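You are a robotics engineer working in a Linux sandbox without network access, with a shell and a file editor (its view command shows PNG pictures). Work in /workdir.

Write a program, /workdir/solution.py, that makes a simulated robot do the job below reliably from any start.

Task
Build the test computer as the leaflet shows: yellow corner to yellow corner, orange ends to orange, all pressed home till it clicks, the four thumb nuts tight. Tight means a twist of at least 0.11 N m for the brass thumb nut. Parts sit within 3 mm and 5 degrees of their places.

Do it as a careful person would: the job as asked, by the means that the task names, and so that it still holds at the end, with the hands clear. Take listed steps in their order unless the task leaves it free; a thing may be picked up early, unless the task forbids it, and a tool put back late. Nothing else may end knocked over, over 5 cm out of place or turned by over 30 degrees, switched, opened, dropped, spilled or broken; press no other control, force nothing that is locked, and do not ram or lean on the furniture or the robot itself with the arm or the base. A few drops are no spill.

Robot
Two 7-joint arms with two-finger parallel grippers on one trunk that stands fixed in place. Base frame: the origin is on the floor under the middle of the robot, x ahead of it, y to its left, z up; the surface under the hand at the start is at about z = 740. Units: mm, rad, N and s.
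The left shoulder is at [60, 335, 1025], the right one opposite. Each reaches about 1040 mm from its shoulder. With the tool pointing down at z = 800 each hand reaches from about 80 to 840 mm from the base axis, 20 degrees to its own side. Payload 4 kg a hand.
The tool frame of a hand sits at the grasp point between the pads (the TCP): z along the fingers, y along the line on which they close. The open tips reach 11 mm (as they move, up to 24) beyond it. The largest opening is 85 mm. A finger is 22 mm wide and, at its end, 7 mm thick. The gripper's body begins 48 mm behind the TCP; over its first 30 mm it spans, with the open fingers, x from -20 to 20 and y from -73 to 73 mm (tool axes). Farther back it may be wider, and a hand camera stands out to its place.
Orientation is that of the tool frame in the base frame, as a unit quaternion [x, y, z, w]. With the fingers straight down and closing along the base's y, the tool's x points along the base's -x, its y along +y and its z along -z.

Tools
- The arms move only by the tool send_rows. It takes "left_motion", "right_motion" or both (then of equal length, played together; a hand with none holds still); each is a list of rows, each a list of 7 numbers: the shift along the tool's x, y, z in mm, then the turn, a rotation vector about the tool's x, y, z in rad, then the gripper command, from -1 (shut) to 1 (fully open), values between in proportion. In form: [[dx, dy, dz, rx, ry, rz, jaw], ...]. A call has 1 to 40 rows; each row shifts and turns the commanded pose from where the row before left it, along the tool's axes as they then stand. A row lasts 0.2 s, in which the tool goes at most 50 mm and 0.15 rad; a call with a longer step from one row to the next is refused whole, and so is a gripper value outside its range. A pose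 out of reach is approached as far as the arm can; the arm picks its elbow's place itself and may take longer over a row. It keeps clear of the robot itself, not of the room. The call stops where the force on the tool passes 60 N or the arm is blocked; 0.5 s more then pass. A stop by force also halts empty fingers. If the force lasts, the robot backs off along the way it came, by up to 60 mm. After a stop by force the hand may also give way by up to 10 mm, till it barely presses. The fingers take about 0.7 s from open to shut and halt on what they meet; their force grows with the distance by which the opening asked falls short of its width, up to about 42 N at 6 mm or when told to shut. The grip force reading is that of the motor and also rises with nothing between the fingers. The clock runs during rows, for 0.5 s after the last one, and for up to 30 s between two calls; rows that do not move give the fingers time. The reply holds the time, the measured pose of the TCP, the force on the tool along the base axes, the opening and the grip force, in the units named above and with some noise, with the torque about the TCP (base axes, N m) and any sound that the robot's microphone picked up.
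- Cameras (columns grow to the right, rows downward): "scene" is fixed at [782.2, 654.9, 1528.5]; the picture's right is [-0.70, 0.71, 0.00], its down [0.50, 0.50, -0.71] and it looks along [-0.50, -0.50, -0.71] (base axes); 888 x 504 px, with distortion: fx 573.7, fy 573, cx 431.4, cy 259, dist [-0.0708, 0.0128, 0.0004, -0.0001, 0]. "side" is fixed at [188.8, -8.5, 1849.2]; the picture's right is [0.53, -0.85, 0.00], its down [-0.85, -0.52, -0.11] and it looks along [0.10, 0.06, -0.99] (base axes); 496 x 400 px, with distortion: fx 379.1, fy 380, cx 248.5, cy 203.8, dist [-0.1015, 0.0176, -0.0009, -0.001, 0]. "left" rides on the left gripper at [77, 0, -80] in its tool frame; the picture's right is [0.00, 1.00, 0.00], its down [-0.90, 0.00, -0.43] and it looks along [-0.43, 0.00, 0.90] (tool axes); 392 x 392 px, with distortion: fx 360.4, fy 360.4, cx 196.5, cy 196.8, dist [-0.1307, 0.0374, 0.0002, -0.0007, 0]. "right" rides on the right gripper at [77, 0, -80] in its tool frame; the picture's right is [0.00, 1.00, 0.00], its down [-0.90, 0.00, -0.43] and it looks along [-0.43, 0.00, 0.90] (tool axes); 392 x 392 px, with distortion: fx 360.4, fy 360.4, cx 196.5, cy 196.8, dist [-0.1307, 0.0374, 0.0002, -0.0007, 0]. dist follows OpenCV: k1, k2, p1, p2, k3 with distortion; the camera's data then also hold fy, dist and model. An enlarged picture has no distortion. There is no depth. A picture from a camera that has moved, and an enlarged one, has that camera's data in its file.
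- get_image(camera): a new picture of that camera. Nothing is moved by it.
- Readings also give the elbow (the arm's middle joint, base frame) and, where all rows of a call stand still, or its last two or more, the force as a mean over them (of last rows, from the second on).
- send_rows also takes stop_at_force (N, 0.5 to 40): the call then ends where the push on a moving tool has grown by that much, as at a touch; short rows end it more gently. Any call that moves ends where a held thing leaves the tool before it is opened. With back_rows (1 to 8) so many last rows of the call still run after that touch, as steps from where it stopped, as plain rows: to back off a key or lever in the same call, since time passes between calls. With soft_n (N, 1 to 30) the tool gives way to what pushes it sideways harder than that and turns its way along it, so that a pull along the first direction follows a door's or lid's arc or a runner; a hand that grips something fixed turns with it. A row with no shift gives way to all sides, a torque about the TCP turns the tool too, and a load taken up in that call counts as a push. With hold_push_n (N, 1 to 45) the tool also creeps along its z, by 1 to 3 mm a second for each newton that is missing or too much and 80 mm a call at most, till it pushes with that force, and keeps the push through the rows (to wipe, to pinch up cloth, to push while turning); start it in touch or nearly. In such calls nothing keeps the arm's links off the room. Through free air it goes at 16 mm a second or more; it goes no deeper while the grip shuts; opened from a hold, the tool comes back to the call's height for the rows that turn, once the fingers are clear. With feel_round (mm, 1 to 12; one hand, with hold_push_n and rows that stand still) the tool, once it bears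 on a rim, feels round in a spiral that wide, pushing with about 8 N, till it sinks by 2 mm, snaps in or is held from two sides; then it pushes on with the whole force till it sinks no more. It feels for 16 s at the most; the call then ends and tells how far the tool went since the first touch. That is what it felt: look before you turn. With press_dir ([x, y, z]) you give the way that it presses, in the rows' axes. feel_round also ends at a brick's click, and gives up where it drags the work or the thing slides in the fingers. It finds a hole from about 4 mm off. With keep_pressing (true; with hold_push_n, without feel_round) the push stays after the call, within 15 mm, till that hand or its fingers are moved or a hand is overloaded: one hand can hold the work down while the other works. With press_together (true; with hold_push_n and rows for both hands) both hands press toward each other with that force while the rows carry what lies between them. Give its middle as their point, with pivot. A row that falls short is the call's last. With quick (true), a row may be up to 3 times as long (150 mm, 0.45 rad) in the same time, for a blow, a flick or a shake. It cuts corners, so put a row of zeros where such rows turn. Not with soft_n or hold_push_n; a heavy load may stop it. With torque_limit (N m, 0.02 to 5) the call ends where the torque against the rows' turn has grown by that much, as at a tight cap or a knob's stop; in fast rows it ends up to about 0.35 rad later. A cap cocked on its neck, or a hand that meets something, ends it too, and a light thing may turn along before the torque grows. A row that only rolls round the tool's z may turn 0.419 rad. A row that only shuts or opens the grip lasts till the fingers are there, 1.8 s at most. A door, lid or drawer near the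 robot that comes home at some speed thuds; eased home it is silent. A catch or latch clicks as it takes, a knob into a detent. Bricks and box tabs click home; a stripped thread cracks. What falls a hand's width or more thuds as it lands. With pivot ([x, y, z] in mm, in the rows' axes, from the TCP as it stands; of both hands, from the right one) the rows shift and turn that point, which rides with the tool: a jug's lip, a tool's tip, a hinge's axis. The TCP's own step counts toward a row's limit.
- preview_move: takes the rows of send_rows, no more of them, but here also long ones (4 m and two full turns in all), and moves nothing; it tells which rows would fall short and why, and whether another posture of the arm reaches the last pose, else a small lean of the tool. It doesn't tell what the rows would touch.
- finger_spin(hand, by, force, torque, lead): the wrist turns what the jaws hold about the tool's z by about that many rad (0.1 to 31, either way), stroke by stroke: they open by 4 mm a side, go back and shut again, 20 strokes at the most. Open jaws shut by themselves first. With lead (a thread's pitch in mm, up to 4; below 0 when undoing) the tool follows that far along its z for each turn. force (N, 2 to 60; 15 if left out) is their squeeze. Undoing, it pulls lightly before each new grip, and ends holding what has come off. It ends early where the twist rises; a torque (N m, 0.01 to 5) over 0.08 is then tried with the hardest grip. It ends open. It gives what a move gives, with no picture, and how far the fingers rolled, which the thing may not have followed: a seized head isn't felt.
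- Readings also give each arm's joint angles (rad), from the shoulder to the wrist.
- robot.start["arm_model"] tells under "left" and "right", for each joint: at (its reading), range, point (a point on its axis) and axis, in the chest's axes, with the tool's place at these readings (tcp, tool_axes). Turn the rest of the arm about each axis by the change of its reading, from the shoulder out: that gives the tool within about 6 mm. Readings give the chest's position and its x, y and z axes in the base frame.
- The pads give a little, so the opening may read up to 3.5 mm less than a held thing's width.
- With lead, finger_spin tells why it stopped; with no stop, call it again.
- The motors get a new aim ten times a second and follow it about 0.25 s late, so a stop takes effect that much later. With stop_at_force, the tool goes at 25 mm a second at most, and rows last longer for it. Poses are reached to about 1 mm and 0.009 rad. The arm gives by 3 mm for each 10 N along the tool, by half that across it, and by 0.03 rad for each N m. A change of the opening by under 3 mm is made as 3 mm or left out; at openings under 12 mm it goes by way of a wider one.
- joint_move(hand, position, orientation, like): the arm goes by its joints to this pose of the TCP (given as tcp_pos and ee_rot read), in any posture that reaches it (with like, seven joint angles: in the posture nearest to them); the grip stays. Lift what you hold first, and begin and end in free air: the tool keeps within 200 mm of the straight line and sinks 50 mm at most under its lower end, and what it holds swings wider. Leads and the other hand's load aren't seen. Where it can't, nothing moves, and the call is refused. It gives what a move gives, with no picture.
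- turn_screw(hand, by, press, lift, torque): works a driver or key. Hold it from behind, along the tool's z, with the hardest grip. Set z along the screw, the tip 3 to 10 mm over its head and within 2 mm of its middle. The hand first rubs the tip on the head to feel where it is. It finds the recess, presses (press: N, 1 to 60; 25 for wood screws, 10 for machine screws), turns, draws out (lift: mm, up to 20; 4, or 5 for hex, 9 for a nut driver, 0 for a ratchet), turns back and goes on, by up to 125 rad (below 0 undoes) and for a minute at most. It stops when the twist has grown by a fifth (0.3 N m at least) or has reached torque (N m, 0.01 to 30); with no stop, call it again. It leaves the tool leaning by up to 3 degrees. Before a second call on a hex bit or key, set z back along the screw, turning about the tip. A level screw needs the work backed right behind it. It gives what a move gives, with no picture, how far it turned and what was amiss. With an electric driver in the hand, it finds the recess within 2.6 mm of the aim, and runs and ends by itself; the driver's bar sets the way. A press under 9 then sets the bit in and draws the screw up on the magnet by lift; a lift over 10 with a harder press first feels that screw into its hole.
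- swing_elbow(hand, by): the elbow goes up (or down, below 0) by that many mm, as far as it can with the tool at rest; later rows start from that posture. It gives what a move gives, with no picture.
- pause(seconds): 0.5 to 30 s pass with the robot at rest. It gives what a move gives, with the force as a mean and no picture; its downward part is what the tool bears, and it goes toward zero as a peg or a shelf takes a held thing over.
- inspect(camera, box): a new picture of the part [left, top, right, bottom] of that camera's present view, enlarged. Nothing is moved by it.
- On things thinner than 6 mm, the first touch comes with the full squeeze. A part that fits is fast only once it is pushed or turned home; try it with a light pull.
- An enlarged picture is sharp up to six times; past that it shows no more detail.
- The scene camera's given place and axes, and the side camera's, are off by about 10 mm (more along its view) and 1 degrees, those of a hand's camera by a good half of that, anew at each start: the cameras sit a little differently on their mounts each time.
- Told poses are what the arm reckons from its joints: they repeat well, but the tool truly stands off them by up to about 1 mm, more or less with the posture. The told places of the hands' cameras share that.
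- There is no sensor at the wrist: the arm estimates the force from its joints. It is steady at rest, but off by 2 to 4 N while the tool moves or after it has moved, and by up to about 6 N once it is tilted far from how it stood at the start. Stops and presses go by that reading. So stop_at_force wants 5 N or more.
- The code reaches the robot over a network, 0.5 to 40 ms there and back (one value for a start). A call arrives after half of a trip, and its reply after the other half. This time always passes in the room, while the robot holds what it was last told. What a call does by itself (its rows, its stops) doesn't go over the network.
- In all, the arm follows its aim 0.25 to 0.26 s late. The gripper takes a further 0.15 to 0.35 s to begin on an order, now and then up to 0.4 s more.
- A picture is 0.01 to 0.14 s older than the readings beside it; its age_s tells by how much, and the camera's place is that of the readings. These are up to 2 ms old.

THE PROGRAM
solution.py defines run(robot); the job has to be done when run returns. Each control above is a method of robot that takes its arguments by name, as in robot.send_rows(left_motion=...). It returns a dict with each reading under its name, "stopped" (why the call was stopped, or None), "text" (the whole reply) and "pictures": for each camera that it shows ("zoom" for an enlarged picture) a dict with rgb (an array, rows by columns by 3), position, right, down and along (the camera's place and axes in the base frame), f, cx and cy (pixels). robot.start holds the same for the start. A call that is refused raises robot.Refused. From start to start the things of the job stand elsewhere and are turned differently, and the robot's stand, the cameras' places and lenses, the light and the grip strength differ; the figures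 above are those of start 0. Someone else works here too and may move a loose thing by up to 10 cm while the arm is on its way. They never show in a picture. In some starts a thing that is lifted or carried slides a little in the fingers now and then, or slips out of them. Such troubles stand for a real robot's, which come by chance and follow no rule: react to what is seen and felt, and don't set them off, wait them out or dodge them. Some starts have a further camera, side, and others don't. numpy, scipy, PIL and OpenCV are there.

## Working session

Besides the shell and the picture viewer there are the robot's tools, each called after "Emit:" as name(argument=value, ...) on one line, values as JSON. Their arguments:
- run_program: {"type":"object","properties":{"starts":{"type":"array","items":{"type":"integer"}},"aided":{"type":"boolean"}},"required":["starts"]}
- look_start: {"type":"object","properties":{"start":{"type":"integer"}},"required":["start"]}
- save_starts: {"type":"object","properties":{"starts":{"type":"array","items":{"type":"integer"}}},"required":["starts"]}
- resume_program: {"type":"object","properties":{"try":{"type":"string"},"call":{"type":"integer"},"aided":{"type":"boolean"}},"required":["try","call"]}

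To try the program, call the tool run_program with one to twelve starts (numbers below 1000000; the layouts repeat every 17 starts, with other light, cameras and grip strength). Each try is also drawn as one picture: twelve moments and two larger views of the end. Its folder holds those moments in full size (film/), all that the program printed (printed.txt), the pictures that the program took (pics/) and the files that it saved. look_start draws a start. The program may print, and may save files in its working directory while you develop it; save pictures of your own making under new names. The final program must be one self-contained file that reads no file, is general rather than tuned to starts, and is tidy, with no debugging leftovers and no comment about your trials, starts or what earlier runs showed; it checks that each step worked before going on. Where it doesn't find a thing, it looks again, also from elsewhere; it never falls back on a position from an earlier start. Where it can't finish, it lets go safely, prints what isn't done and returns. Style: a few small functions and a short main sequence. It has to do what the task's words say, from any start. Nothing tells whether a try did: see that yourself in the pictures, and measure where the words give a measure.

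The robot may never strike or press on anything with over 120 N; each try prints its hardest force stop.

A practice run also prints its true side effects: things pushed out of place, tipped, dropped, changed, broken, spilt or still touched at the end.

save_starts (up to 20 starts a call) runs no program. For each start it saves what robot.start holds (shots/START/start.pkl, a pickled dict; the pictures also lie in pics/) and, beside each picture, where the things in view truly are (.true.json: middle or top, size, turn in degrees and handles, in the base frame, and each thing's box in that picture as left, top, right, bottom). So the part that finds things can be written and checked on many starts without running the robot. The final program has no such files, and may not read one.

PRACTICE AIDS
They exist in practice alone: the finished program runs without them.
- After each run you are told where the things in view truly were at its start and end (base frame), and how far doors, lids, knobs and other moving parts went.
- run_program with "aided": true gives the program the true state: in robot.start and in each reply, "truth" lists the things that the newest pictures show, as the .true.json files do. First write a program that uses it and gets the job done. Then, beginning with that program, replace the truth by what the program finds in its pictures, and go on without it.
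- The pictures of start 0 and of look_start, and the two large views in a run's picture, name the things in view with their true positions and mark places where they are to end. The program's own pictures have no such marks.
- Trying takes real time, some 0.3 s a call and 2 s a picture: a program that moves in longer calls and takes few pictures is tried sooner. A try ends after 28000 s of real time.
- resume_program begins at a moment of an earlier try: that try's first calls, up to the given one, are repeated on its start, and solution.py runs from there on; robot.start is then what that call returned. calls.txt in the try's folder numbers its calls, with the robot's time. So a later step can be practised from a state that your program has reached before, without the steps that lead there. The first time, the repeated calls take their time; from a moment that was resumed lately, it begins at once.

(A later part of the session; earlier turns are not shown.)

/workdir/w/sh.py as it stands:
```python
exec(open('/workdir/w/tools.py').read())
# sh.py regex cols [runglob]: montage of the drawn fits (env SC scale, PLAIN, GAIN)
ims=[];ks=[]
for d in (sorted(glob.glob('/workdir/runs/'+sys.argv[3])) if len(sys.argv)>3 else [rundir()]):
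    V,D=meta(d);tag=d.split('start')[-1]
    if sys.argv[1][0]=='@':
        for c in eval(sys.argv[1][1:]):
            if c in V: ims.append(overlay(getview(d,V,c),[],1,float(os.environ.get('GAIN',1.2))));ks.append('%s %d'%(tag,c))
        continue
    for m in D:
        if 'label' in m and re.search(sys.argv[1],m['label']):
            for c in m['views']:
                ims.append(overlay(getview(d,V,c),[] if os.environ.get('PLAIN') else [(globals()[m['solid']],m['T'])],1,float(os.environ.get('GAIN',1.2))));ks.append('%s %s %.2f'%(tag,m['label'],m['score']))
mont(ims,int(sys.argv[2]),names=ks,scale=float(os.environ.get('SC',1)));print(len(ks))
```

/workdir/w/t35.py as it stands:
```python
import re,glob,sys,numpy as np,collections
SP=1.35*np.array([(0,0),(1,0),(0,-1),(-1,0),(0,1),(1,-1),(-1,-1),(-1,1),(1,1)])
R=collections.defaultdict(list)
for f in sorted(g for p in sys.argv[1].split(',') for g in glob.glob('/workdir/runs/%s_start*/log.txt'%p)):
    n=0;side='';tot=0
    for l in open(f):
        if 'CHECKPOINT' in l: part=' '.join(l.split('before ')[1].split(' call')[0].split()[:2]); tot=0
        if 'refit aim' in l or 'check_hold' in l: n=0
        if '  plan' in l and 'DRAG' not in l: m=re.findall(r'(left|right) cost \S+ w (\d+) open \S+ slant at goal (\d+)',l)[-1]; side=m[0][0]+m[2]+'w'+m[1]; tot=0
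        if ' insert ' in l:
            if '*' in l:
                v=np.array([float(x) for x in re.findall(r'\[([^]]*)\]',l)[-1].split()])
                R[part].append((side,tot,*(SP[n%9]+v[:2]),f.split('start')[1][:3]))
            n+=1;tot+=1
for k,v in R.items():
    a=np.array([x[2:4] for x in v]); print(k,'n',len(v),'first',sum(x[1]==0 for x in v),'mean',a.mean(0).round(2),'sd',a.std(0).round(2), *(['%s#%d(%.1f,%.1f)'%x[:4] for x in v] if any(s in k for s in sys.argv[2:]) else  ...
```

Emit:
run_program(starts=[1020,1021,1022,1024,1025,1026,1028,1029,1035])

```text
start 1020: the program ran to its end; ended at 2149 s after 1203 calls; force stops 0; side effects: none; picture: runs/035_start1020/film.png
truly, at the start (base frame, mm): green mainboard middle [458.0, 385.0, 782.0], turned -90.0 degrees; processor middle [340.0, -90.0, 767.0], turned -90.0 degrees; brass thumb nut middle [396.0, 513.0, 758.0], turned -24.0 degrees; brass thumb nut middle [254.0, 494.0, 758.0], turned 117.0 degrees; brass thumb nut middle [313.0, 381.0, 758.0], turned -80.0 degrees; brass thumb nut middle [263.0, 126.0, 758.0], turned 103.0 degrees; socket frame middle [336.0, -172.0, 764.0], turned -90.0 degrees; chipset heat sink middle [290.0, -301.0, 757.0], turned -140.0 degrees; wireless module middle [249.0, 22.0, 755.0], turned -122.0 degrees; security module middle [270.0, -145.0, 769.0], turned -90.0 degrees; beeper module middle [338.0, -299.0, 757.0], turned 58.0 degrees; boot stick middle [270.0, -255.0, 778.0], turned -90.0 degrees; white memory module middle [443.0, -236.0, 769.0], turned -90.0 degrees; white memory module middle [443.0, -284.0, 769.0], turned -90.0 degrees; tower cooler middle [453.0, -95.0, 808.0], turned -90.0 degrees; cooler fan middle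 [596.0, -191.0, 781.0], turned 178.0 degrees
truly, at the end (base frame, mm): green mainboard middle [398.0, 116.0, 794.0], turned -90.0 degrees; processor middle [375.0, 112.0, 784.0], turned -90.0 degrees; brass thumb nut middle [479.0, 1.0, 866.0], turned -111.0 degrees; brass thumb nut middle [484.0, 213.0, 786.0], turned -121.0 degrees; brass thumb nut middle [312.0, 213.0, 786.0], turned -175.0 degrees; brass thumb nut middle [450.0, 21.0, 786.0], turned 176.0 degrees; socket frame middle [376.0, 112.0, 782.0], turned 90.0 degrees; chipset heat sink middle [445.0, 131.0, 788.0], turned 90.0 degrees; wireless module middle [438.0, 55.0, 796.0], turned 90.0 degrees; security module middle [445.0, 91.0, 793.0], turned -90.0 degrees; beeper module middle [481.0, 182.0, 790.0], turned -90.0 degrees; boot stick middle [314.0, 137.0, 802.0], turned -90.0 degrees; white memory module middle [393.0, 180.0, 797.0], turned -90.0 degrees; white memory module middle [393.0, 199.0, 798.0], turned -90.0 degrees; tower cooler middle [376.0, 126.0, 836.0], turned -90.0 degrees; cooler fan middle [376.0, 145.0, 854.0], turned -90.0 degrees
Attempt 1: the beeper module has slid too far in the fingers.
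The computer is built.

start 1021: the program ran to its end; ended at 2089 s after 1135 calls; force stops 0; side effects: none; picture: runs/035_start1021/film.png
truly, at the start (base frame, mm): green mainboard middle [458.0, 285.0, 782.0], turned -90.0 degrees; processor middle [340.0, -190.0, 767.0], turned -90.0 degrees; brass thumb nut middle [318.0, 377.0, 758.0], turned 158.0 degrees; brass thumb nut middle [280.0, 293.0, 758.0], turned -161.0 degrees; brass thumb nut middle [217.0, 295.0, 748.0], turned 90.0 degrees; brass thumb nut middle [252.0, 201.0, 758.0], turned -69.0 degrees; socket frame middle [336.0, -272.0, 764.0], turned -90.0 degrees; chipset heat sink middle [336.0, -355.0, 765.0], turned -90.0 degrees; wireless module middle [260.0, -126.0, 755.0], turned 142.0 degrees; security module middle [270.0, -245.0, 769.0], turned -90.0 degrees; beeper module middle [230.0, -220.0, 751.0], turned 147.0 degrees; boot stick middle [270.0, -355.0, 778.0], turned -90.0 degrees; white memory module middle [443.0, -336.0, 769.0], turned -90.0 degrees; white memory module middle [443.0, -384.0, 769.0], turned -90.0 degrees; tower cooler middle [517.0, -197.0, 792.0], turned 177.0 degrees; cooler fan middle [453.0, -278.0, 792.0], turned -90.0 degrees
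truly, at the end (base frame, mm): green mainboard middle [398.0, 17.0, 794.0], turned -90.0 degrees; processor middle [376.0, 13.0, 784.0], turned -90.0 degrees; brass thumb nut middle [484.0, 114.0, 786.0], turned -134.0 degrees; brass thumb nut middle [312.0, 114.0, 786.0], turned 146.0 degrees; brass thumb nut middle [479.0, -98.0, 866.0], turned -75.0 degrees; socket frame middle [376.0, 12.0, 782.0], turned 90.0 degrees; chipset heat sink middle [445.0, 32.0, 788.0], turned -90.0 degrees; wireless module middle [438.0, -44.0, 796.0], turned 91.0 degrees; security module middle [445.0, -7.0, 793.0], turned -90.0 degrees; beeper module middle [481.0, 83.0, 790.0], turned 90.0 degrees; boot stick middle [314.0, 38.0, 802.0], turned -90.0 degrees; white memory module middle [394.0, 81.0, 797.0], turned -90.0 degrees; white memory module middle [394.0, 100.0, 797.0], turned -90.0 degrees; tower cooler middle [376.0, 27.0, 836.0], turned -90.0 degrees; cooler fan middle [376.0, 45.0, 854.0], turned -90.0 degrees; small video card middle [480.0, -22.0, 820.0], turned -90.0 degrees
Attempt 1: the beeper module is not where it was.
The computer is built.

start 1022: the program ran to its end; ended at 1942 s after 1078 calls; force stops 0; side effects: none; picture: runs/035_start1022/film.png
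truly, at the start (base frame, mm): green mainboard middle [458.0, 285.0, 782.0], turned -90.0 degrees; processor middle [340.0, -190.0, 767.0], turned -90.0 degrees; brass thumb nut middle [261.0, 256.0, 758.0], turned -29.0 degrees; brass thumb nut middle [329.0, 339.0, 758.0], turned -132.0 degrees; brass thumb nut middle [339.0, 271.0, 758.0], turned -52.0 degrees; brass thumb nut middle [313.0, 231.0, 758.0], turned -104.0 degrees; socket frame middle [336.0, -272.0, 764.0], turned -90.0 degrees; chipset heat sink middle [338.0, -382.0, 761.0], turned 137.0 degrees; wireless module middle [239.0, -166.0, 755.0], turned -157.0 degrees; security module middle [270.0, -245.0, 769.0], turned -90.0 degrees; beeper module middle [221.0, -261.0, 746.0], turned 0.0 degrees; boot stick middle [270.0, -355.0, 778.0], turned -90.0 degrees; white memory module middle [443.0, -336.0, 769.0], turned -90.0 degrees; white memory module middle [443.0, -384.0, 769.0], turned -90.0 degrees; tower cooler middle [445.0, -201.0, 785.0], turned -91.0 degrees; cooler fan middle [453.0, -278.0, 792.0], turned -90.0 degrees
truly, at the end (base frame, mm): green mainboard middle [399.0, 17.0, 794.0], turned -90.0 degrees; processor middle [377.0, 12.0, 784.0], turned -90.0 degrees; brass thumb nut middle [484.0, 114.0, 786.0], turned -28.0 degrees; brass thumb nut middle [479.0, -98.0, 866.0], turned 71.0 degrees; brass thumb nut middle [312.0, 113.0, 786.0], turned 164.0 degrees; brass thumb nut middle [450.0, -78.0, 786.0], turned -35.0 degrees; socket frame middle [377.0, 12.0, 782.0], turned -90.0 degrees; chipset heat sink middle [446.0, 32.0, 788.0], turned -90.0 degrees; wireless module middle [439.0, -45.0, 796.0], turned 90.0 degrees; beeper module middle [482.0, 83.0, 790.0],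 turned -90.0 degrees; boot stick middle [315.0, 37.0, 802.0], turned -90.0 degrees; white memory module middle [394.0, 81.0, 797.0], turned -90.0 degrees; white memory module middle [394.0, 100.0, 798.0], turned -90.0 degrees; tower cooler middle [377.0, 27.0, 836.0], turned -90.0 degrees; cooler fan middle [377.0, 45.0, 854.0], turned -90.0 degrees; small video card middle [480.0, -21.0, 820.0], turned -90.0 degrees
Attempt 1: the cooler fan is not where it was.
The computer is built.

start 1024: the program ran to its end; ended at 2104 s after 1139 calls; force stops 0; side effects: none; picture: runs/035_start1024/film.png
truly, at the start (base frame, mm): green mainboard middle [458.0, 235.0, 782.0], turned -90.0 degrees; processor middle [340.0, -240.0, 767.0], turned -90.0 degrees; brass thumb nut middle [229.0, 271.0, 747.0], turned -26.0 degrees; brass thumb nut middle [267.0, 240.0, 758.0], turned 163.0 degrees; brass thumb nut middle [328.0, 244.0, 758.0], turned -15.0 degrees; brass thumb nut middle [255.0, 142.0, 758.0], turned 139.0 degrees; socket frame middle [336.0, -322.0, 764.0], turned -90.0 degrees; chipset heat sink middle [307.0, -407.0, 761.0], turned -114.0 degrees; wireless module middle [247.0, -258.0, 755.0], turned 26.0 degrees; security module middle [270.0, -295.0, 769.0], turned -90.0 degrees; beeper module middle [292.0, -201.0, 757.0], turned 91.0 degrees; boot stick middle [270.0, -405.0, 778.0], turned -90.0 degrees; white memory module middle [443.0, -386.0, 769.0], turned -90.0 degrees; white memory module middle [443.0, -434.0, 769.0], turned -90.0 degrees; tower cooler middle [453.0, -245.0, 808.0], turned -90.0 degrees; cooler fan middle [453.0, -328.0, 792.0], turned -90.0 degrees
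truly, at the end (base frame, mm): green mainboard middle [398.0, -32.0, 794.0], turned -90.0 degrees; processor middle [377.0, -37.0, 784.0], turned -90.0 degrees; brass thumb nut middle [479.0, -148.0, 866.0], turned 25.0 degrees; brass thumb nut middle [312.0, 64.0, 786.0], turned -22.0 degrees; brass thumb nut middle [450.0, -128.0, 786.0], turned 147.0 degrees; socket frame middle [376.0, -37.0, 782.0], turned -90.0 degrees; chipset heat sink middle [445.0, -17.0, 788.0], turned -90.0 degrees; wireless module middle [438.0, -94.0, 796.0], turned 90.0 degrees; security module middle [445.0, -57.0, 793.0], turned 90.0 degrees; beeper module middle [481.0, 34.0, 790.0], turned 90.0 degrees; boot stick middle [314.0, -12.0, 802.0], turned -90.0 degrees; white memory module middle [394.0, 32.0, 797.0], turned -90.0 degrees; white memory module middle [394.0, 51.0, 798.0], turned -90.0 degrees; tower cooler middle [376.0, -22.0, 836.0], turned -90.0 degrees; cooler fan middle [376.0, -4.0, 854.0], turned -90.0 degrees; small video card middle [480.0, -71.0, 820.0], turned -90.0 degrees
Attempt 1: the chipset heat sink did not click.
The computer is built.

start 1025: the program ran to its end; ended at 1856 s after 1026 calls; force stops 0; side effects: none; picture: runs/035_start1025/film.png
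truly, at the start (base frame, mm): green mainboard middle [458.0, 235.0, 782.0], turned -90.0 degrees; processor middle [340.0, -240.0, 767.0], turned -90.0 degrees; brass thumb nut middle [320.0, 327.0, 758.0], turned -63.0 degrees; brass thumb nut middle [223.0, 222.0, 748.0], turned 86.0 degrees; brass thumb nut middle [278.0, 226.0, 758.0], turned -90.0 degrees; brass thumb nut middle [326.0, 143.0, 758.0], turned 150.0 degrees; socket frame middle [336.0, -322.0, 764.0], turned -90.0 degrees; chipset heat sink middle [264.0, -472.0, 751.0], turned -150.0 degrees; wireless module middle [244.0, -333.0, 755.0], turned 9.0 degrees; security module middle [270.0, -295.0, 769.0], turned -90.0 degrees; beeper module middle [228.0, -118.0, 746.0], turned -98.0 degrees; boot stick middle [270.0, -405.0, 778.0], turned -90.0 degrees; white memory module middle [443.0, -386.0, 769.0], turned -90.0 degrees; white memory module middle [443.0, -434.0, 769.0], turned -90.0 degrees; tower cooler middle [453.0, -245.0, 808.0], turned -90.0 degrees; cooler fan middle [453.0, -328.0, 792.0], turned -90.0 degrees
truly, at the end (base frame, mm): green mainboard middle [399.0, -33.0, 794.0], turned -90.0 degrees; processor middle [377.0, -38.0, 784.0], turned -90.0 degrees; brass thumb nut middle [313.0, 63.0, 786.0], turned 167.0 degrees; brass thumb nut middle [480.0, -149.0, 866.0], turned -135.0 degrees; brass thumb nut middle [485.0, 63.0, 786.0], turned 179.0 degrees; brass thumb nut middle [451.0, -129.0, 786.0], turned 128.0 degrees; socket frame middle [377.0, -38.0, 782.0], turned -90.0 degrees; chipset heat sink middle [446.0, -18.0, 788.0], turned 90.0 degrees; wireless module middle [439.0, -95.0, 796.0], turned 90.0 degrees; security module middle [446.0, -58.0, 793.0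], turned 90.0 degrees; beeper module middle [482.0, 33.0, 790.0], turned -90.0 degrees; boot stick middle [315.0, -13.0, 802.0], turned -90.0 degrees; white memory module middle [394.0, 30.0, 797.0], turned -90.0 degrees; white memory module middle [394.0, 49.0, 798.0], turned -90.0 degrees; tower cooler middle [377.0, -24.0, 836.0], turned -90.0 degrees; cooler fan middle [377.0, -5.0, 854.0], turned -90.0 degrees
The computer is built.

start 1026: the program ran to its end; ended at 1997 s after 1102 calls; force stops 0; side effects: none; picture: runs/035_start1026/film.png
truly, at the start (base frame, mm): green mainboard middle [458.0, 235.0, 782.0], turned -90.0 degrees; processor middle [340.0, -240.0, 767.0], turned -90.0 degrees; brass thumb nut middle [323.0, 299.0, 758.0], turned 79.0 degrees; brass thumb nut middle [239.0, 219.0, 758.0], turned 13.0 degrees; brass thumb nut middle [255.0, 284.0, 758.0], turned 90.0 degrees; brass thumb nut middle [213.0, 51.0, 748.0], turned 91.0 degrees; socket frame middle [336.0, -322.0, 764.0], turned -90.0 degrees; chipset heat sink middle [256.0, -126.0, 760.0], turned -52.0 degrees; wireless module middle [228.0, -393.0, 751.0], turned -7.0 degrees; security module middle [270.0, -295.0, 769.0], turned -90.0 degrees; beeper module middle [256.0, -445.0, 757.0], turned 13.0 degrees; boot stick middle [270.0, -405.0, 778.0], turned -90.0 degrees; white memory module middle [443.0, -386.0, 769.0], turned -90.0 degrees; white memory module middle [443.0, -434.0, 769.0], turned -90.0 degrees; tower cooler middle [453.0, -245.0, 808.0], turned -90.0 degrees; cooler fan middle [453.0, -328.0, 792.0], turned -90.0 degrees
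truly, at the end (base frame, mm): green mainboard middle [399.0, -33.0, 794.0], turned -90.0 degrees; processor middle [377.0, -37.0, 784.0], turned -90.0 degrees; brass thumb nut middle [313.0, 63.0, 786.0], turned -165.0 degrees; brass thumb nut middle [485.0, 63.0, 786.0], turned -7.0 degrees; brass thumb nut middle [479.0, -149.0, 866.0], turned 158.0 degrees; brass thumb nut middle [451.0, -129.0, 786.0], turned 148.0 degrees; socket frame middle [377.0, -38.0, 782.0], turned -91.0 degrees; chipset heat sink middle [446.0, -18.0, 788.0], turned -91.0 degrees; wireless module middle [438.0, -95.0, 796.0], turned 90.0 degrees; security module middle [446.0, -58.0, 793.0], turned 90.0 degrees; beeper module middle [482.0, 32.0, 790.0], turned 90.0 degrees; boot stick middle [315.0, -12.0, 802.0], turned -90.0 degrees; white memory module middle [395.0, 31.0, 797.0], turned -90.0 degrees; white memory module middle [394.0, 50.0, 797.0], turned -90.0 degrees; tower cooler middle [377.0, -23.0, 836.0], turned -90.0 degrees; cooler fan middle [377.0, -5.0, 854.0], turned -90.0 degrees
The computer is built.

start 1028: the program ran to its end; ended at 1961 s after 1062 calls; force stops 0; side effects: none; picture: runs/035_start1028/film.png
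truly, at the start (base frame, mm): green mainboard middle [458.0, 285.0, 782.0], turned -90.0 degrees; processor middle [340.0, -190.0, 767.0], turned -90.0 degrees; brass thumb nut middle [327.0, 407.0, 758.0], turned 108.0 degrees; brass thumb nut middle [397.0, 425.0, 748.0], turned -28.0 degrees; brass thumb nut middle [316.0, 312.0, 758.0], turned 26.0 degrees; brass thumb nut middle [576.0, 54.0, 758.0], turned 133.0 degrees; socket frame middle [336.0, -272.0, 764.0], turned -90.0 degrees; chipset heat sink middle [336.0, -355.0, 765.0], turned -90.0 degrees; wireless module middle [234.0, -89.0, 754.0], turned -42.0 degrees; security module middle [270.0, -245.0, 769.0], turned -90.0 degrees; beeper module middle [239.0, -333.0, 757.0], turned -33.0 degrees; boot stick middle [270.0, -355.0, 778.0], turned -90.0 degrees; white memory module middle [443.0, -336.0, 769.0], turned -90.0 degrees; white memory module middle [443.0, -384.0, 769.0], turned -90.0 degrees; tower cooler middle [453.0, -195.0, 808.0], turned -90.0 degrees; cooler fan middle [453.0, -278.0, 792.0], turned -90.0 degrees
truly, at the end (base frame, mm): green mainboard middle [398.0, 18.0, 794.0], turned -90.0 degrees; processor middle [376.0, 13.0, 784.0], turned -90.0 degrees; brass thumb nut middle [483.0, 114.0, 786.0], turned 43.0 degrees; brass thumb nut middle [311.0, 113.0, 786.0], turned 141.0 degrees; brass thumb nut middle [450.0, -78.0, 786.0], turned 148.0 degrees; brass thumb nut middle [479.0, -98.0, 866.0], turned 116.0 degrees; socket frame middle [376.0, 13.0, 782.0], turned 90.0 degrees; chipset heat sink middle [445.0, 33.0, 788.0], turned -90.0 degrees; wireless module middle [438.0, -44.0, 796.0], turned 90.0 degrees; security module middle [445.0, -7.0, 793.0], turned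 90.0 degrees; beeper module middle [480.0, 85.0, 790.0], turned 90.0 degrees; boot stick middle [314.0, 38.0, 802.0], turned -90.0 degrees; white memory module middle [393.0, 81.0, 797.0], turned -90.0 degrees; white memory module middle [393.0, 100.0, 798.0], turned -90.0 degrees; tower cooler middle [376.0, 27.0, 836.0], turned -90.0 degrees; cooler fan middle [375.0, 46.0, 854.0], turned -90.0 degrees
The computer is built.

start 1029: the program ran to its end; ended at 2018 s after 1111 calls; force stops 0; side effects: none; picture: runs/035_start1029/film.png
truly, at the start (base frame, mm): green mainboard middle [608.0, 35.0, 782.0], turned -90.0 degrees; processor middle [490.0, -440.0, 767.0], turned -90.0 degrees; brass thumb nut middle [462.0, 164.0, 758.0], turned 65.0 degrees; brass thumb nut middle [377.0, 46.0, 747.0], turned 59.0 degrees; brass thumb nut middle [405.0, 128.0, 758.0], turned -50.0 degrees; brass thumb nut middle [404.0, -47.0, 758.0], turned -55.0 degrees; socket frame middle [486.0, -522.0, 764.0], turned -90.0 degrees; chipset heat sink middle [383.0, -659.0, 754.0], turned -135.0 degrees; wireless module middle [384.0, -492.0, 754.0], turned -59.0 degrees; security module middle [420.0, -495.0, 769.0], turned -90.0 degrees; beeper module middle [445.0, -608.0, 757.0], turned -38.0 degrees; boot stick middle [420.0, -605.0, 778.0], turned -90.0 degrees; white memory module middle [593.0, -586.0, 769.0], turned -90.0 degrees; white memory module middle [593.0, -634.0, 769.0], turned -90.0 degrees; tower cooler middle [603.0, -445.0, 808.0], turned -90.0 degrees; cooler fan middle [603.0, -528.0, 792.0], turned -90.0 degrees
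truly, at the end (base frame, mm): green mainboard middle [548.0, -232.0, 794.0], turned -90.0 degrees; processor middle [526.0, -237.0, 784.0], turned -89.0 degrees; brass thumb nut middle [629.0, -348.0, 866.0], turned 10.0 degrees; brass thumb nut middle [633.0, -136.0, 786.0], turned -32.0 degrees; brass thumb nut middle [461.0, -137.0, 786.0], turned -75.0 degrees; brass thumb nut middle [600.0, -328.0, 786.0], turned 14.0 degrees; socket frame middle [526.0, -238.0, 782.0], turned -90.0 degrees; chipset heat sink middle [595.0, -217.0, 788.0], turned -90.0 degrees; wireless module middle [588.0, -294.0, 796.0], turned 91.0 degrees; security module middle [595.0, -257.0, 793.0], turned -90.0 degrees; beeper module middle [630.0, -166.0, 790.0], turned 90.0 degrees; boot stick middle [463.0, -213.0, 802.0], turned -89.0 degrees; white memory module middle [543.0, -169.0, 797.0], turned -90.0 degrees; white memory module middle [542.0, -150.0, 797.0], turned -90.0 degrees; tower cooler middle [526.0, -223.0, 836.0], turned -90.0 degrees; cooler fan middle [525.0, -205.0, 854.0], turned -90.0 degrees
Attempt 1: out of the left arm's reach.
The computer is built.

start 1035: the program ran to its end; ended at 2647 s after 1459 calls; force stops 0; side effects: none; picture: runs/035_start1035/film.png
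truly, at the start (base frame, mm): green mainboard middle [458.0, 235.0, 782.0], turned -90.0 degrees; processor middle [340.0, -240.0, 767.0], turned -90.0 degrees; brass thumb nut middle [241.0, 202.0, 758.0], turned -144.0 degrees; brass thumb nut middle [289.0, 294.0, 758.0], turned 38.0 degrees; brass thumb nut middle [333.0, 272.0, 758.0], turned 108.0 degrees; brass thumb nut middle [240.0, 52.0, 758.0], turned 30.0 degrees; socket frame middle [336.0, -322.0, 764.0], turned -90.0 degrees; chipset heat sink middle [324.0, -457.0, 756.0], turned 94.0 degrees; wireless module middle [231.0, -248.0, 752.0], turned 28.0 degrees; security module middle [270.0, -295.0, 769.0], turned -90.0 degrees; beeper module middle [373.0, -489.0, 746.0], turned 111.0 degrees; boot stick middle [270.0, -405.0, 778.0], turned -90.0 degrees; white memory module middle [443.0, -386.0, 769.0], turned -90.0 degrees; white memory module middle [443.0, -434.0, 769.0], turned -90.0 degrees; tower cooler middle [452.0, -241.0, 785.0], turned -108.0 degrees; cooler fan middle [453.0, -328.0, 792.0], turned -90.0 degrees
truly, at the end (base frame, mm): green mainboard middle [398.0, -33.0, 794.0], turned -90.0 degrees; processor middle [376.0, -38.0, 784.0], turned -90.0 degrees; brass thumb nut middle [484.0, 63.0, 786.0], turned 136.0 degrees; brass thumb nut middle [312.0, 63.0, 786.0], turned 53.0 degrees; brass thumb nut middle [479.0, -149.0, 866.0], turned 176.0 degrees; socket frame middle [376.0, -38.0, 782.0], turned -89.0 degrees; chipset heat sink middle [445.0, -17.0, 788.0], turned -90.0 degrees; wireless module middle [439.0, -94.0, 796.0], turned 90.0 degrees; security module middle [446.0, -58.0, 793.0], turned 90.0 degrees; beeper module middle [481.0, 34.0, 790.0], turned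 -90.0 degrees; boot stick middle [314.0, -13.0, 802.0], turned -90.0 degrees; white memory module middle [394.0, 31.0, 797.0], turned -90.0 degrees; white memory module middle [393.0, 50.0, 798.0], turned -90.0 degrees; tower cooler middle [376.0, -23.0, 836.0], turned -90.0 degrees; cooler fan middle [376.0, -5.0, 854.0], turned -90.0 degrees; small video card middle [480.0, -71.0, 820.0], turned -90.0 degrees
Attempt 1: the processor has left the fingers.
Attempt 1: the chipset heat sink has left the fingers.
Attempt 1: the beeper module has slid too far in the fingers.
Attempt 2: the beeper module is not where it was.
Attempt 3: the beeper module has left the fingers.
The computer is built.
```

```bash
cd /workdir; python3 w/t35.py 035 | cut -c1-200; for d in runs/035*; do echo "$d tight $(grep -c '  tight' $d/log.txt) clicks $(grep -cE 'heard (snap|click)' $d/log.txt) press $(grep -c 'feel press' $d/log.txt) $(tail -1 $d/log.txt)"; grep -E "TROUBLE|narrow" $d/log.txt | cut -c1-120; done; ls runs/035_start1035/film
```

```text
6 chipset n 9 first 9 mean [-0.06  0.02] sd [0.4  0.35]
7 wireless n 9 first 7 mean [-0.02  0.09] sd [0.46 0.48]
8 security n 9 first 8 mean [-0.07  0.04] sd [0.25 0.3 ]
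9 beeper n 9 first 8 mean [ 0.37 -0.14] sd [0.39 0.32]
10 boot n 9 first 9 mean [0.03 0.44] sd [0.23 0.47]
11 memory n 9 first 5 mean [ 0.21 -0.22] sd [0.23 0.5 ]
12 memory n 9 first 7 mean [0.09 0.44] sd [0.52 0.98]
13 tower n 9 first 9 mean [0.23 0.13] sd [0.29 0.26]
14 cooler n 9 first 9 mean [-0.21 -0.3 ] sd [0.34 0.59]
15 video n 9 first 7 mean [1.06 0.41] sd [0.44 0.53]
5 socket n 2 first 2 mean [0.1 0.2] sd [0.2 0.2]
runs/035_start1020 tight 4 clicks 11 press 1 [1203 2149 c182] END MB 265
[623 1186 c127]   narrow route right False fetch mount
[802 1473 c162]   TROUBLE place the beeper module has slid too far in the fingers
[1129 1957 c179]   TROUBLE travel the other arm is in the way
[1129 1957 c179]   TROUBLE travel the other arm is in the way
runs/035_start1021 tight 4 clicks 11 press 1 [1135 2089 c199] END MB 252
[749 1402 c155]   TROUBLE grasp the beeper module is not where it was
[960 1724 c187]   narrow route right True aim place
runs/035_start1022 tight 4 clicks 11 press 1 [1078 1942 c174] END MB 264
[947 1655 c161]   TROUBLE grasp the cooler fan is not where it was
runs/035_start1024 tight 4 clicks 11 press 2 [1139 2104 c189] END MB 262
[563 1086 c94]   TROUBLE press the chipset heat sink did not click
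runs/035_start1025 tight 4 clicks 11 press 0 [1026 1856 c144] END MB 266
[658 1208 c109]   narrow route left False fetch mount
runs/035_start1026 tight 4 clicks 11 press 1 [1102 1997 c167] END MB 244
[583 1107 c99]   narrow route left False fetch mount
runs/035_start1028 tight 4 clicks 11 press 1 [1062 1961 c148] END MB 239
[619 1204 c119]   narrow route right False fetch mount
[743 1401 c134]   narrow route left False fetch mount
runs/035_start1029 tight 4 clicks 11 press 1 [1111 2018 c137] END MB 244
[685 1283 c111]   narrow route right True set_down fetch
[728 1362 c117]   TROUBLE travel out of the left arm's reach
runs/035_start1035 tight 4 clicks 11 press 1 [1459 2647 c259] END MB 284
[469 924 c73]   TROUBLE send the processor has left the fingers
[593 1123 c100]   TROUBLE send the chipset heat sink has left the fingers
[901 1668 c188]   TROUBLE place the beeper module has slid too far in the fingers
[980 1816 c211]   TROUBLE grasp the beeper module is not where it was
[1050 1921 c223]   TROUBLE send the beeper module has left the fingers
00_0s.png
01_49s.png
02_143s.png
03_233s.png
04_359s.png
05_570s.png
06_898s.png
07_1106s.png
08_1367s.png
09_1681s.png
10_2299s.png
11_2647s.png
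```

View /workdir/runs/035_start1035/film.png

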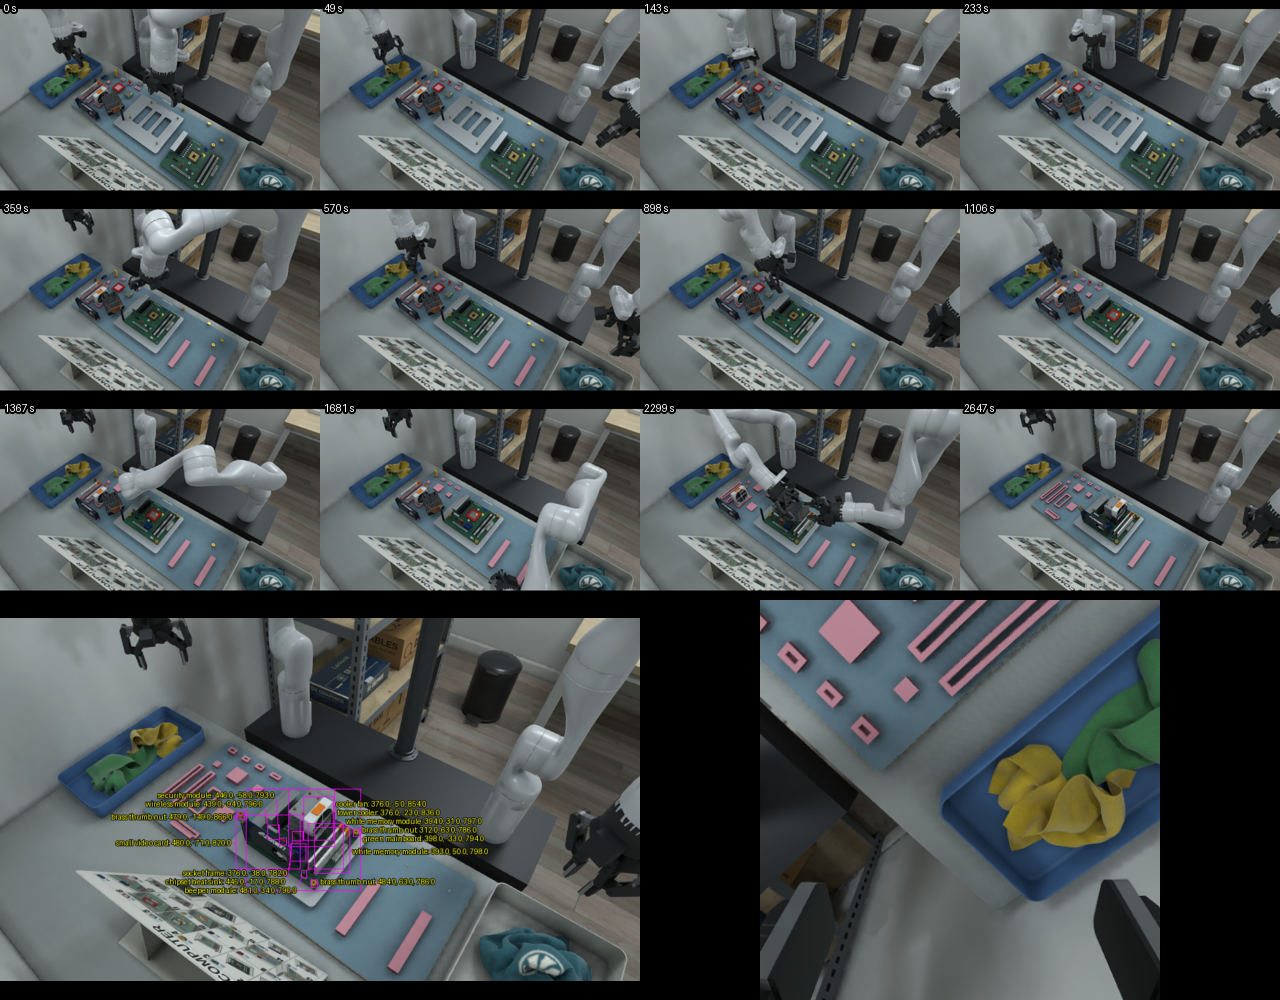

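```bash
cd /workdir; ls runs | head -14 | tr '\n' ' '; for r in runs/00[1-4]*; do echo $r; ls $r/pics | tr '\n' ' ' | cut -c1-400; echo; done 2>/dev/null | head -30; ls w/*.png | head -30 | tr '\n' ' '
```

```text
002_start0 003_start0 004_start0 005_start0 006_start0 007_start0 007_start11 007_start3 008_start0 008_start11 009_start0 009_start13 009_start16 009_start33 runs/002_start0
000_left.json 000_left.png 000_right.json 000_right.png 000_scene.json 000_scene.png 000_side.json 000_side.png 002_left.json 002_left.png 003_zoom.json 003_zoom.png 004_zoom.json 004_zoom.png 005_zoom.json 005_zoom.png 006_zoom.json 006_zoom.png 007_zoom.json 007_zoom.png 008_zoom.json 008_zoom.png 009_zoom.json 009_zoom.png 010_zoom.json 010_zoom.png 011_zoom.json 011_zoom.png 

runs/003_start0
000_left.json 000_left.png 000_right.json 000_right.png 000_scene.json 000_scene.png 000_side.json 000_side.png 002_left.json 002_left.png 004_left.json 004_left.png 005_zoom.json 005_zoom.png 006_zoom.json 006_zoom.png 007_zoom.json 007_zoom.png 008_zoom.json 008_zoom.png 009_zoom.json 009_zoom.png 010_zoom.json 010_zoom.png 011_zoom.json 011_zoom.png 012_zoom.json 012_zoom.png 013_zoom.json 013_

runs/004_start0
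000_left.json 000_left.png 000_right.json 000_right.png 000_scene.json 000_scene.png 000_side.json 000_side.png 003_left.json 003_left.png 004_zoom.json 004_zoom.png 005_zoom.json 005_zoom.png 006_zoom.json 006_zoom.png 007_zoom.json 007_zoom.png 008_zoom.json 008_zoom.png 009_zoom.json 009_zoom.png 010_zoom.json 010_zoom.png 011_zoom.json 011_zoom.png 012_zoom.json 012_zoom.png 015_left.json 015_

w/a.png w/b.png w/sc0.png w/sc1.png w/sc2.png w/sc3.png 
```

```bash
cd /workdir; python3 - <<'EOF'
import cv2,glob,numpy as np
fs=sorted(glob.glob('runs/003_start0/pics/*zoom.png'))[:20]
print(len(glob.glob('runs/003_start0/pics/*zoom.png')))
ims=[cv2.resize(cv2.imread(f),(390,390)) for f in fs]
while len(ims)%5: ims.append(ims[0]*0)
cv2.imwrite('w/a.png',np.vstack([np.hstack(ims[i:i+5]) for i in range(0,len(ims),5)]))
EOF
```

```text
20
```

View /workdir/w/a.png

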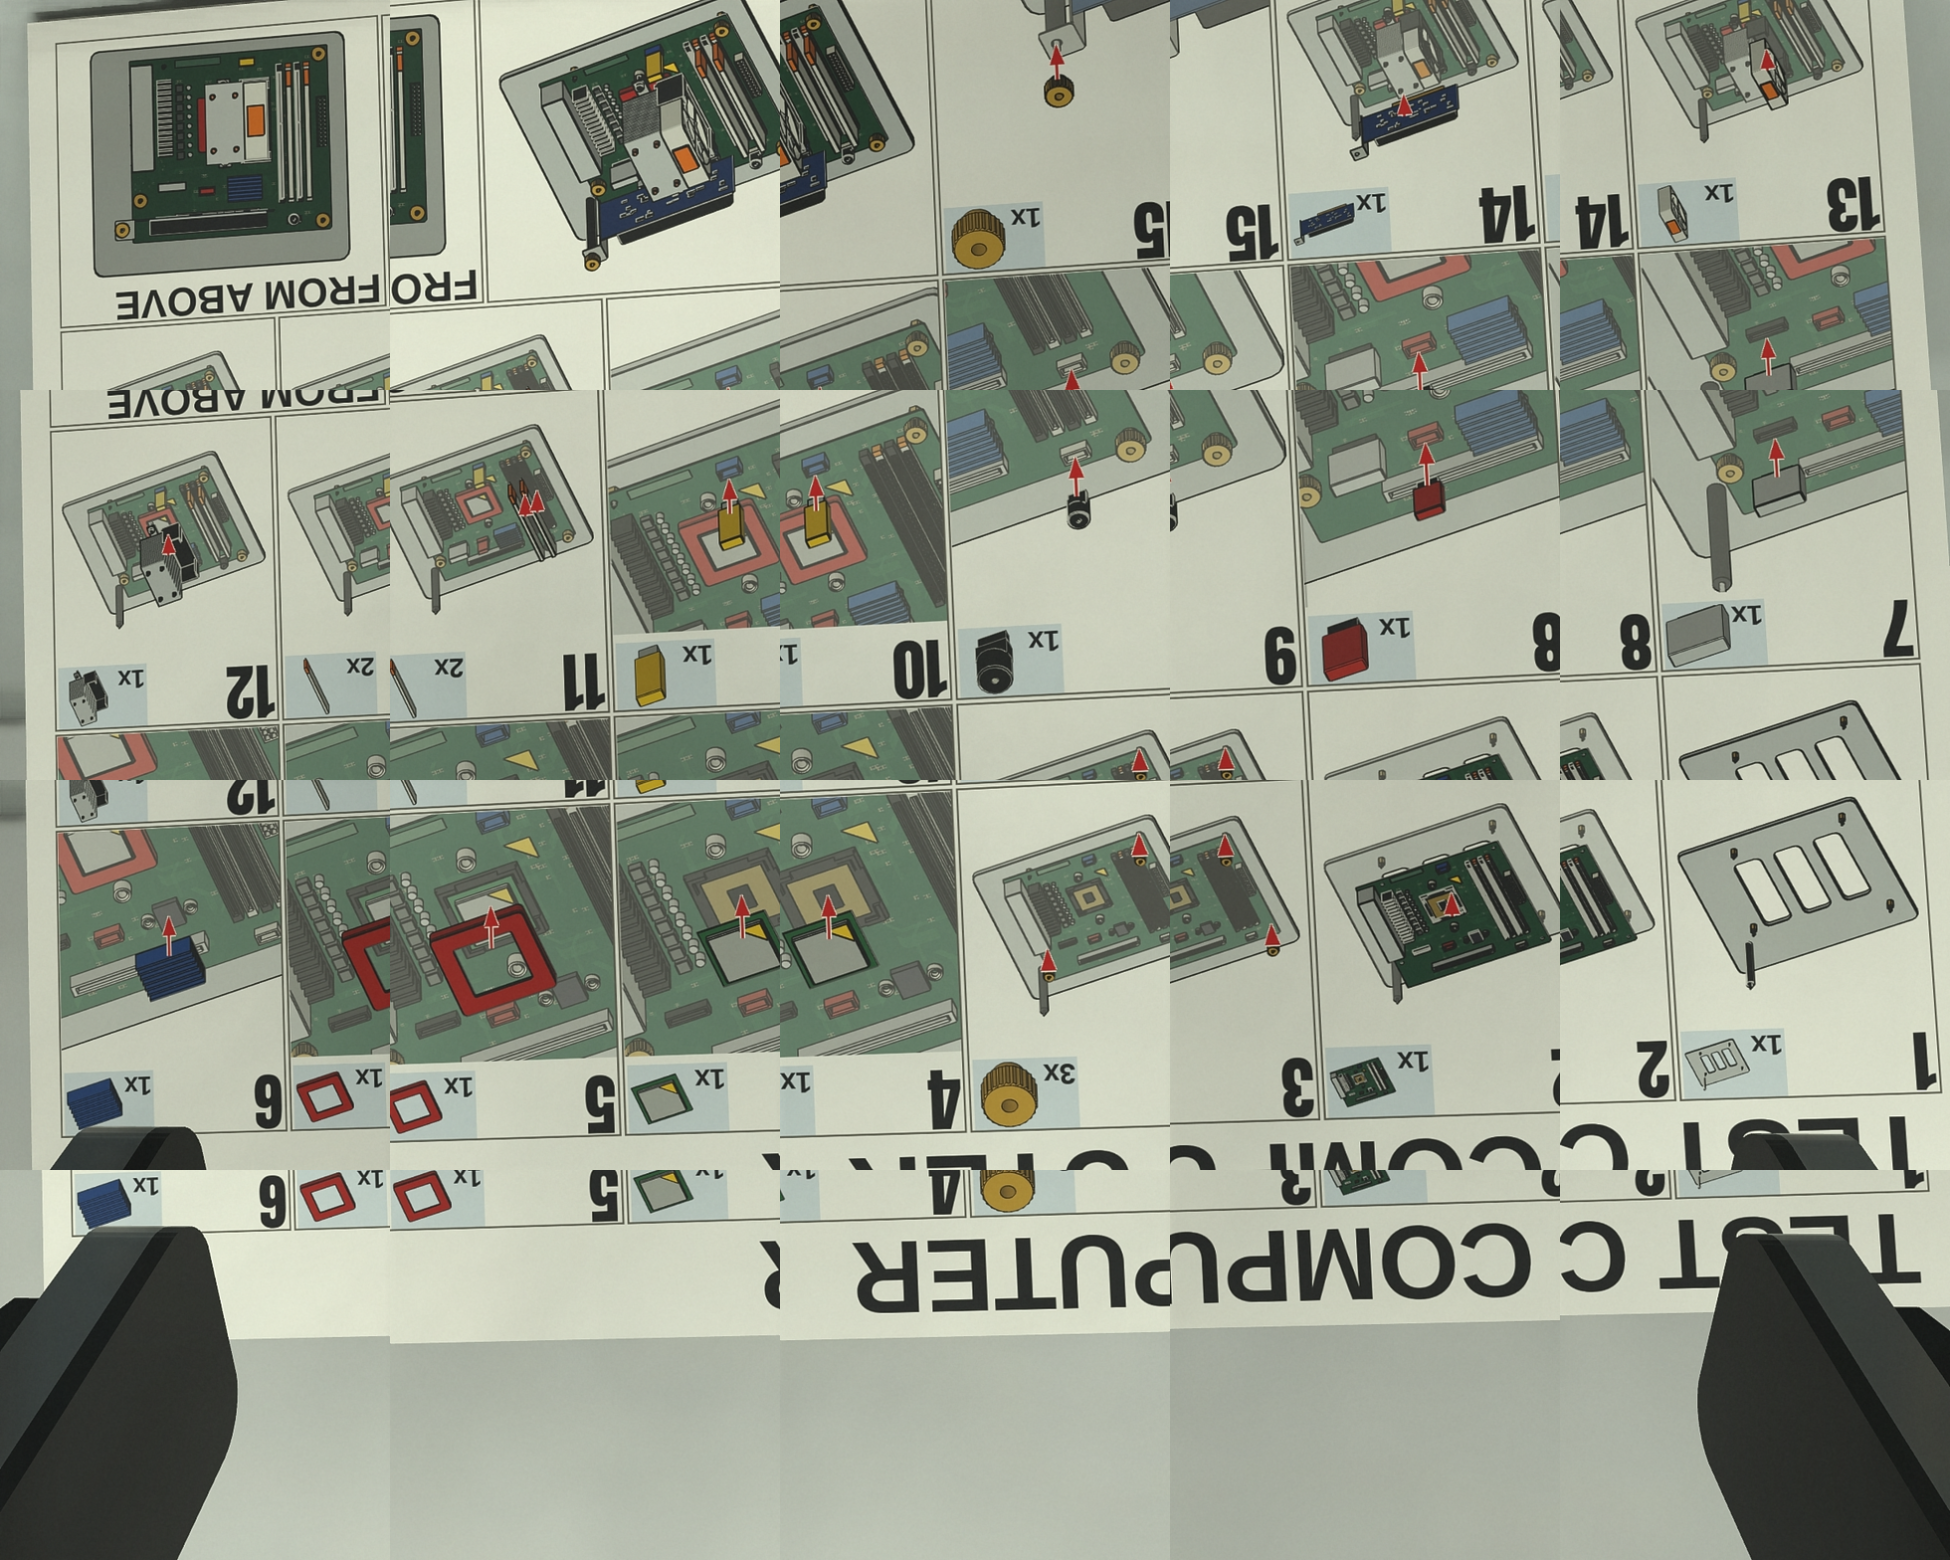

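```bash
cd /workdir; PLAIN=1 SC=0.6 python3 w/sh.py '_grasp_WIRELESS' 7 '035_start*'; grep -hE "plan wireless" runs/035*/log.txt | sed -E 's/^\[([0-9]+) [^]]*\] +/\1 /; s/ +/ /g; s/\[ /[/g' | cut -c1-190
```

```text
19
611 plan wireless module [-134.1 -104.5 -23.4] tilt 90 ready slant 0 right cost 7.7 w 30 open 44/42 slant at goal 43 left cost 5.3 w 8 open 22/22 slant at goal 0
641 plan wireless module [-148.9 -155.6 -23.7] tilt 90 ready slant 1 left cost 9.1 w 30 open 44/42 slant at goal 44 right cost 5.4 w 8 open 22/22 slant at goal 0
554 plan wireless module [-153.2 -198.2 -23.2] tilt 90 ready slant 0 left cost 8.3 w 30 open 44/42 slant at goal 44 right cost 5.4 w 8 open 22/22 slant at goal 0
611 plan wireless module [-158.6 -210. -23.5] tilt 88 DETOUR slant 10 left cost 10.2 w 33 open 47/47 slant at goal 10
646 plan wireless module [-46.9 274.7 -24.1] tilt 90 DETOUR slant 39 left cost 12.9 w 33 open 47/47 slant at goal 50
679 plan wireless module [112.9 248.3 -13.1] tilt 90 ready slant 40 left cost 13.7 w 8 open 22/22 slant at goal 50
545 plan wireless module [-157.7 -283.6 -23.5] tilt 90 ready slant 29 right cost 11.4 w 33 open 47/45 slant at goal 51 left cost 9.7 w 30 open 44/44 slant at goal 0
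605 plan wireless module [-168.2 -344.5 -26.6] tilt 92 DETOUR slant 25 right cost 11.7 w 33 open 47/47 slant at goal 40
639 plan wireless module [-52.6 249.2 -12.7] tilt 90 ready slant 40 left cost 13.4 w 8 open 22/22 slant at goal 50
607 plan wireless module [-154.7 -93. -19.2] tilt 107 DETOUR slant 32 right cost 9.7 w 33 open 47/47 slant at goal 40
639 plan wireless module [-50.3 247.1 -12.3] tilt 90 ready slant 40 left cost 13.6 w 8 open 22/22 slant at goal 50
567 plan wireless module [-151.2 -249.1 -18.2] tilt 111 DETOUR slant 31 right cost 14.6 w 33 open 42/47 slant at goal 50
602 plan wireless module [100. 275.9 -12.3] tilt 89 ready slant 49 right cost 11.9 w 8 open 22/22 slant at goal 40
714 plan wireless module [-173.3 -200.8 -29.8] tilt 79 DETOUR slant 46 left cost 9.8 w 33 open 47/47 slant at goal 20
753 plan wireless module [-11.2 270.5 -13.6] tilt 90 ready slant 50 right cost 12.8 w 8 open 22/22 slant at goal 40
```

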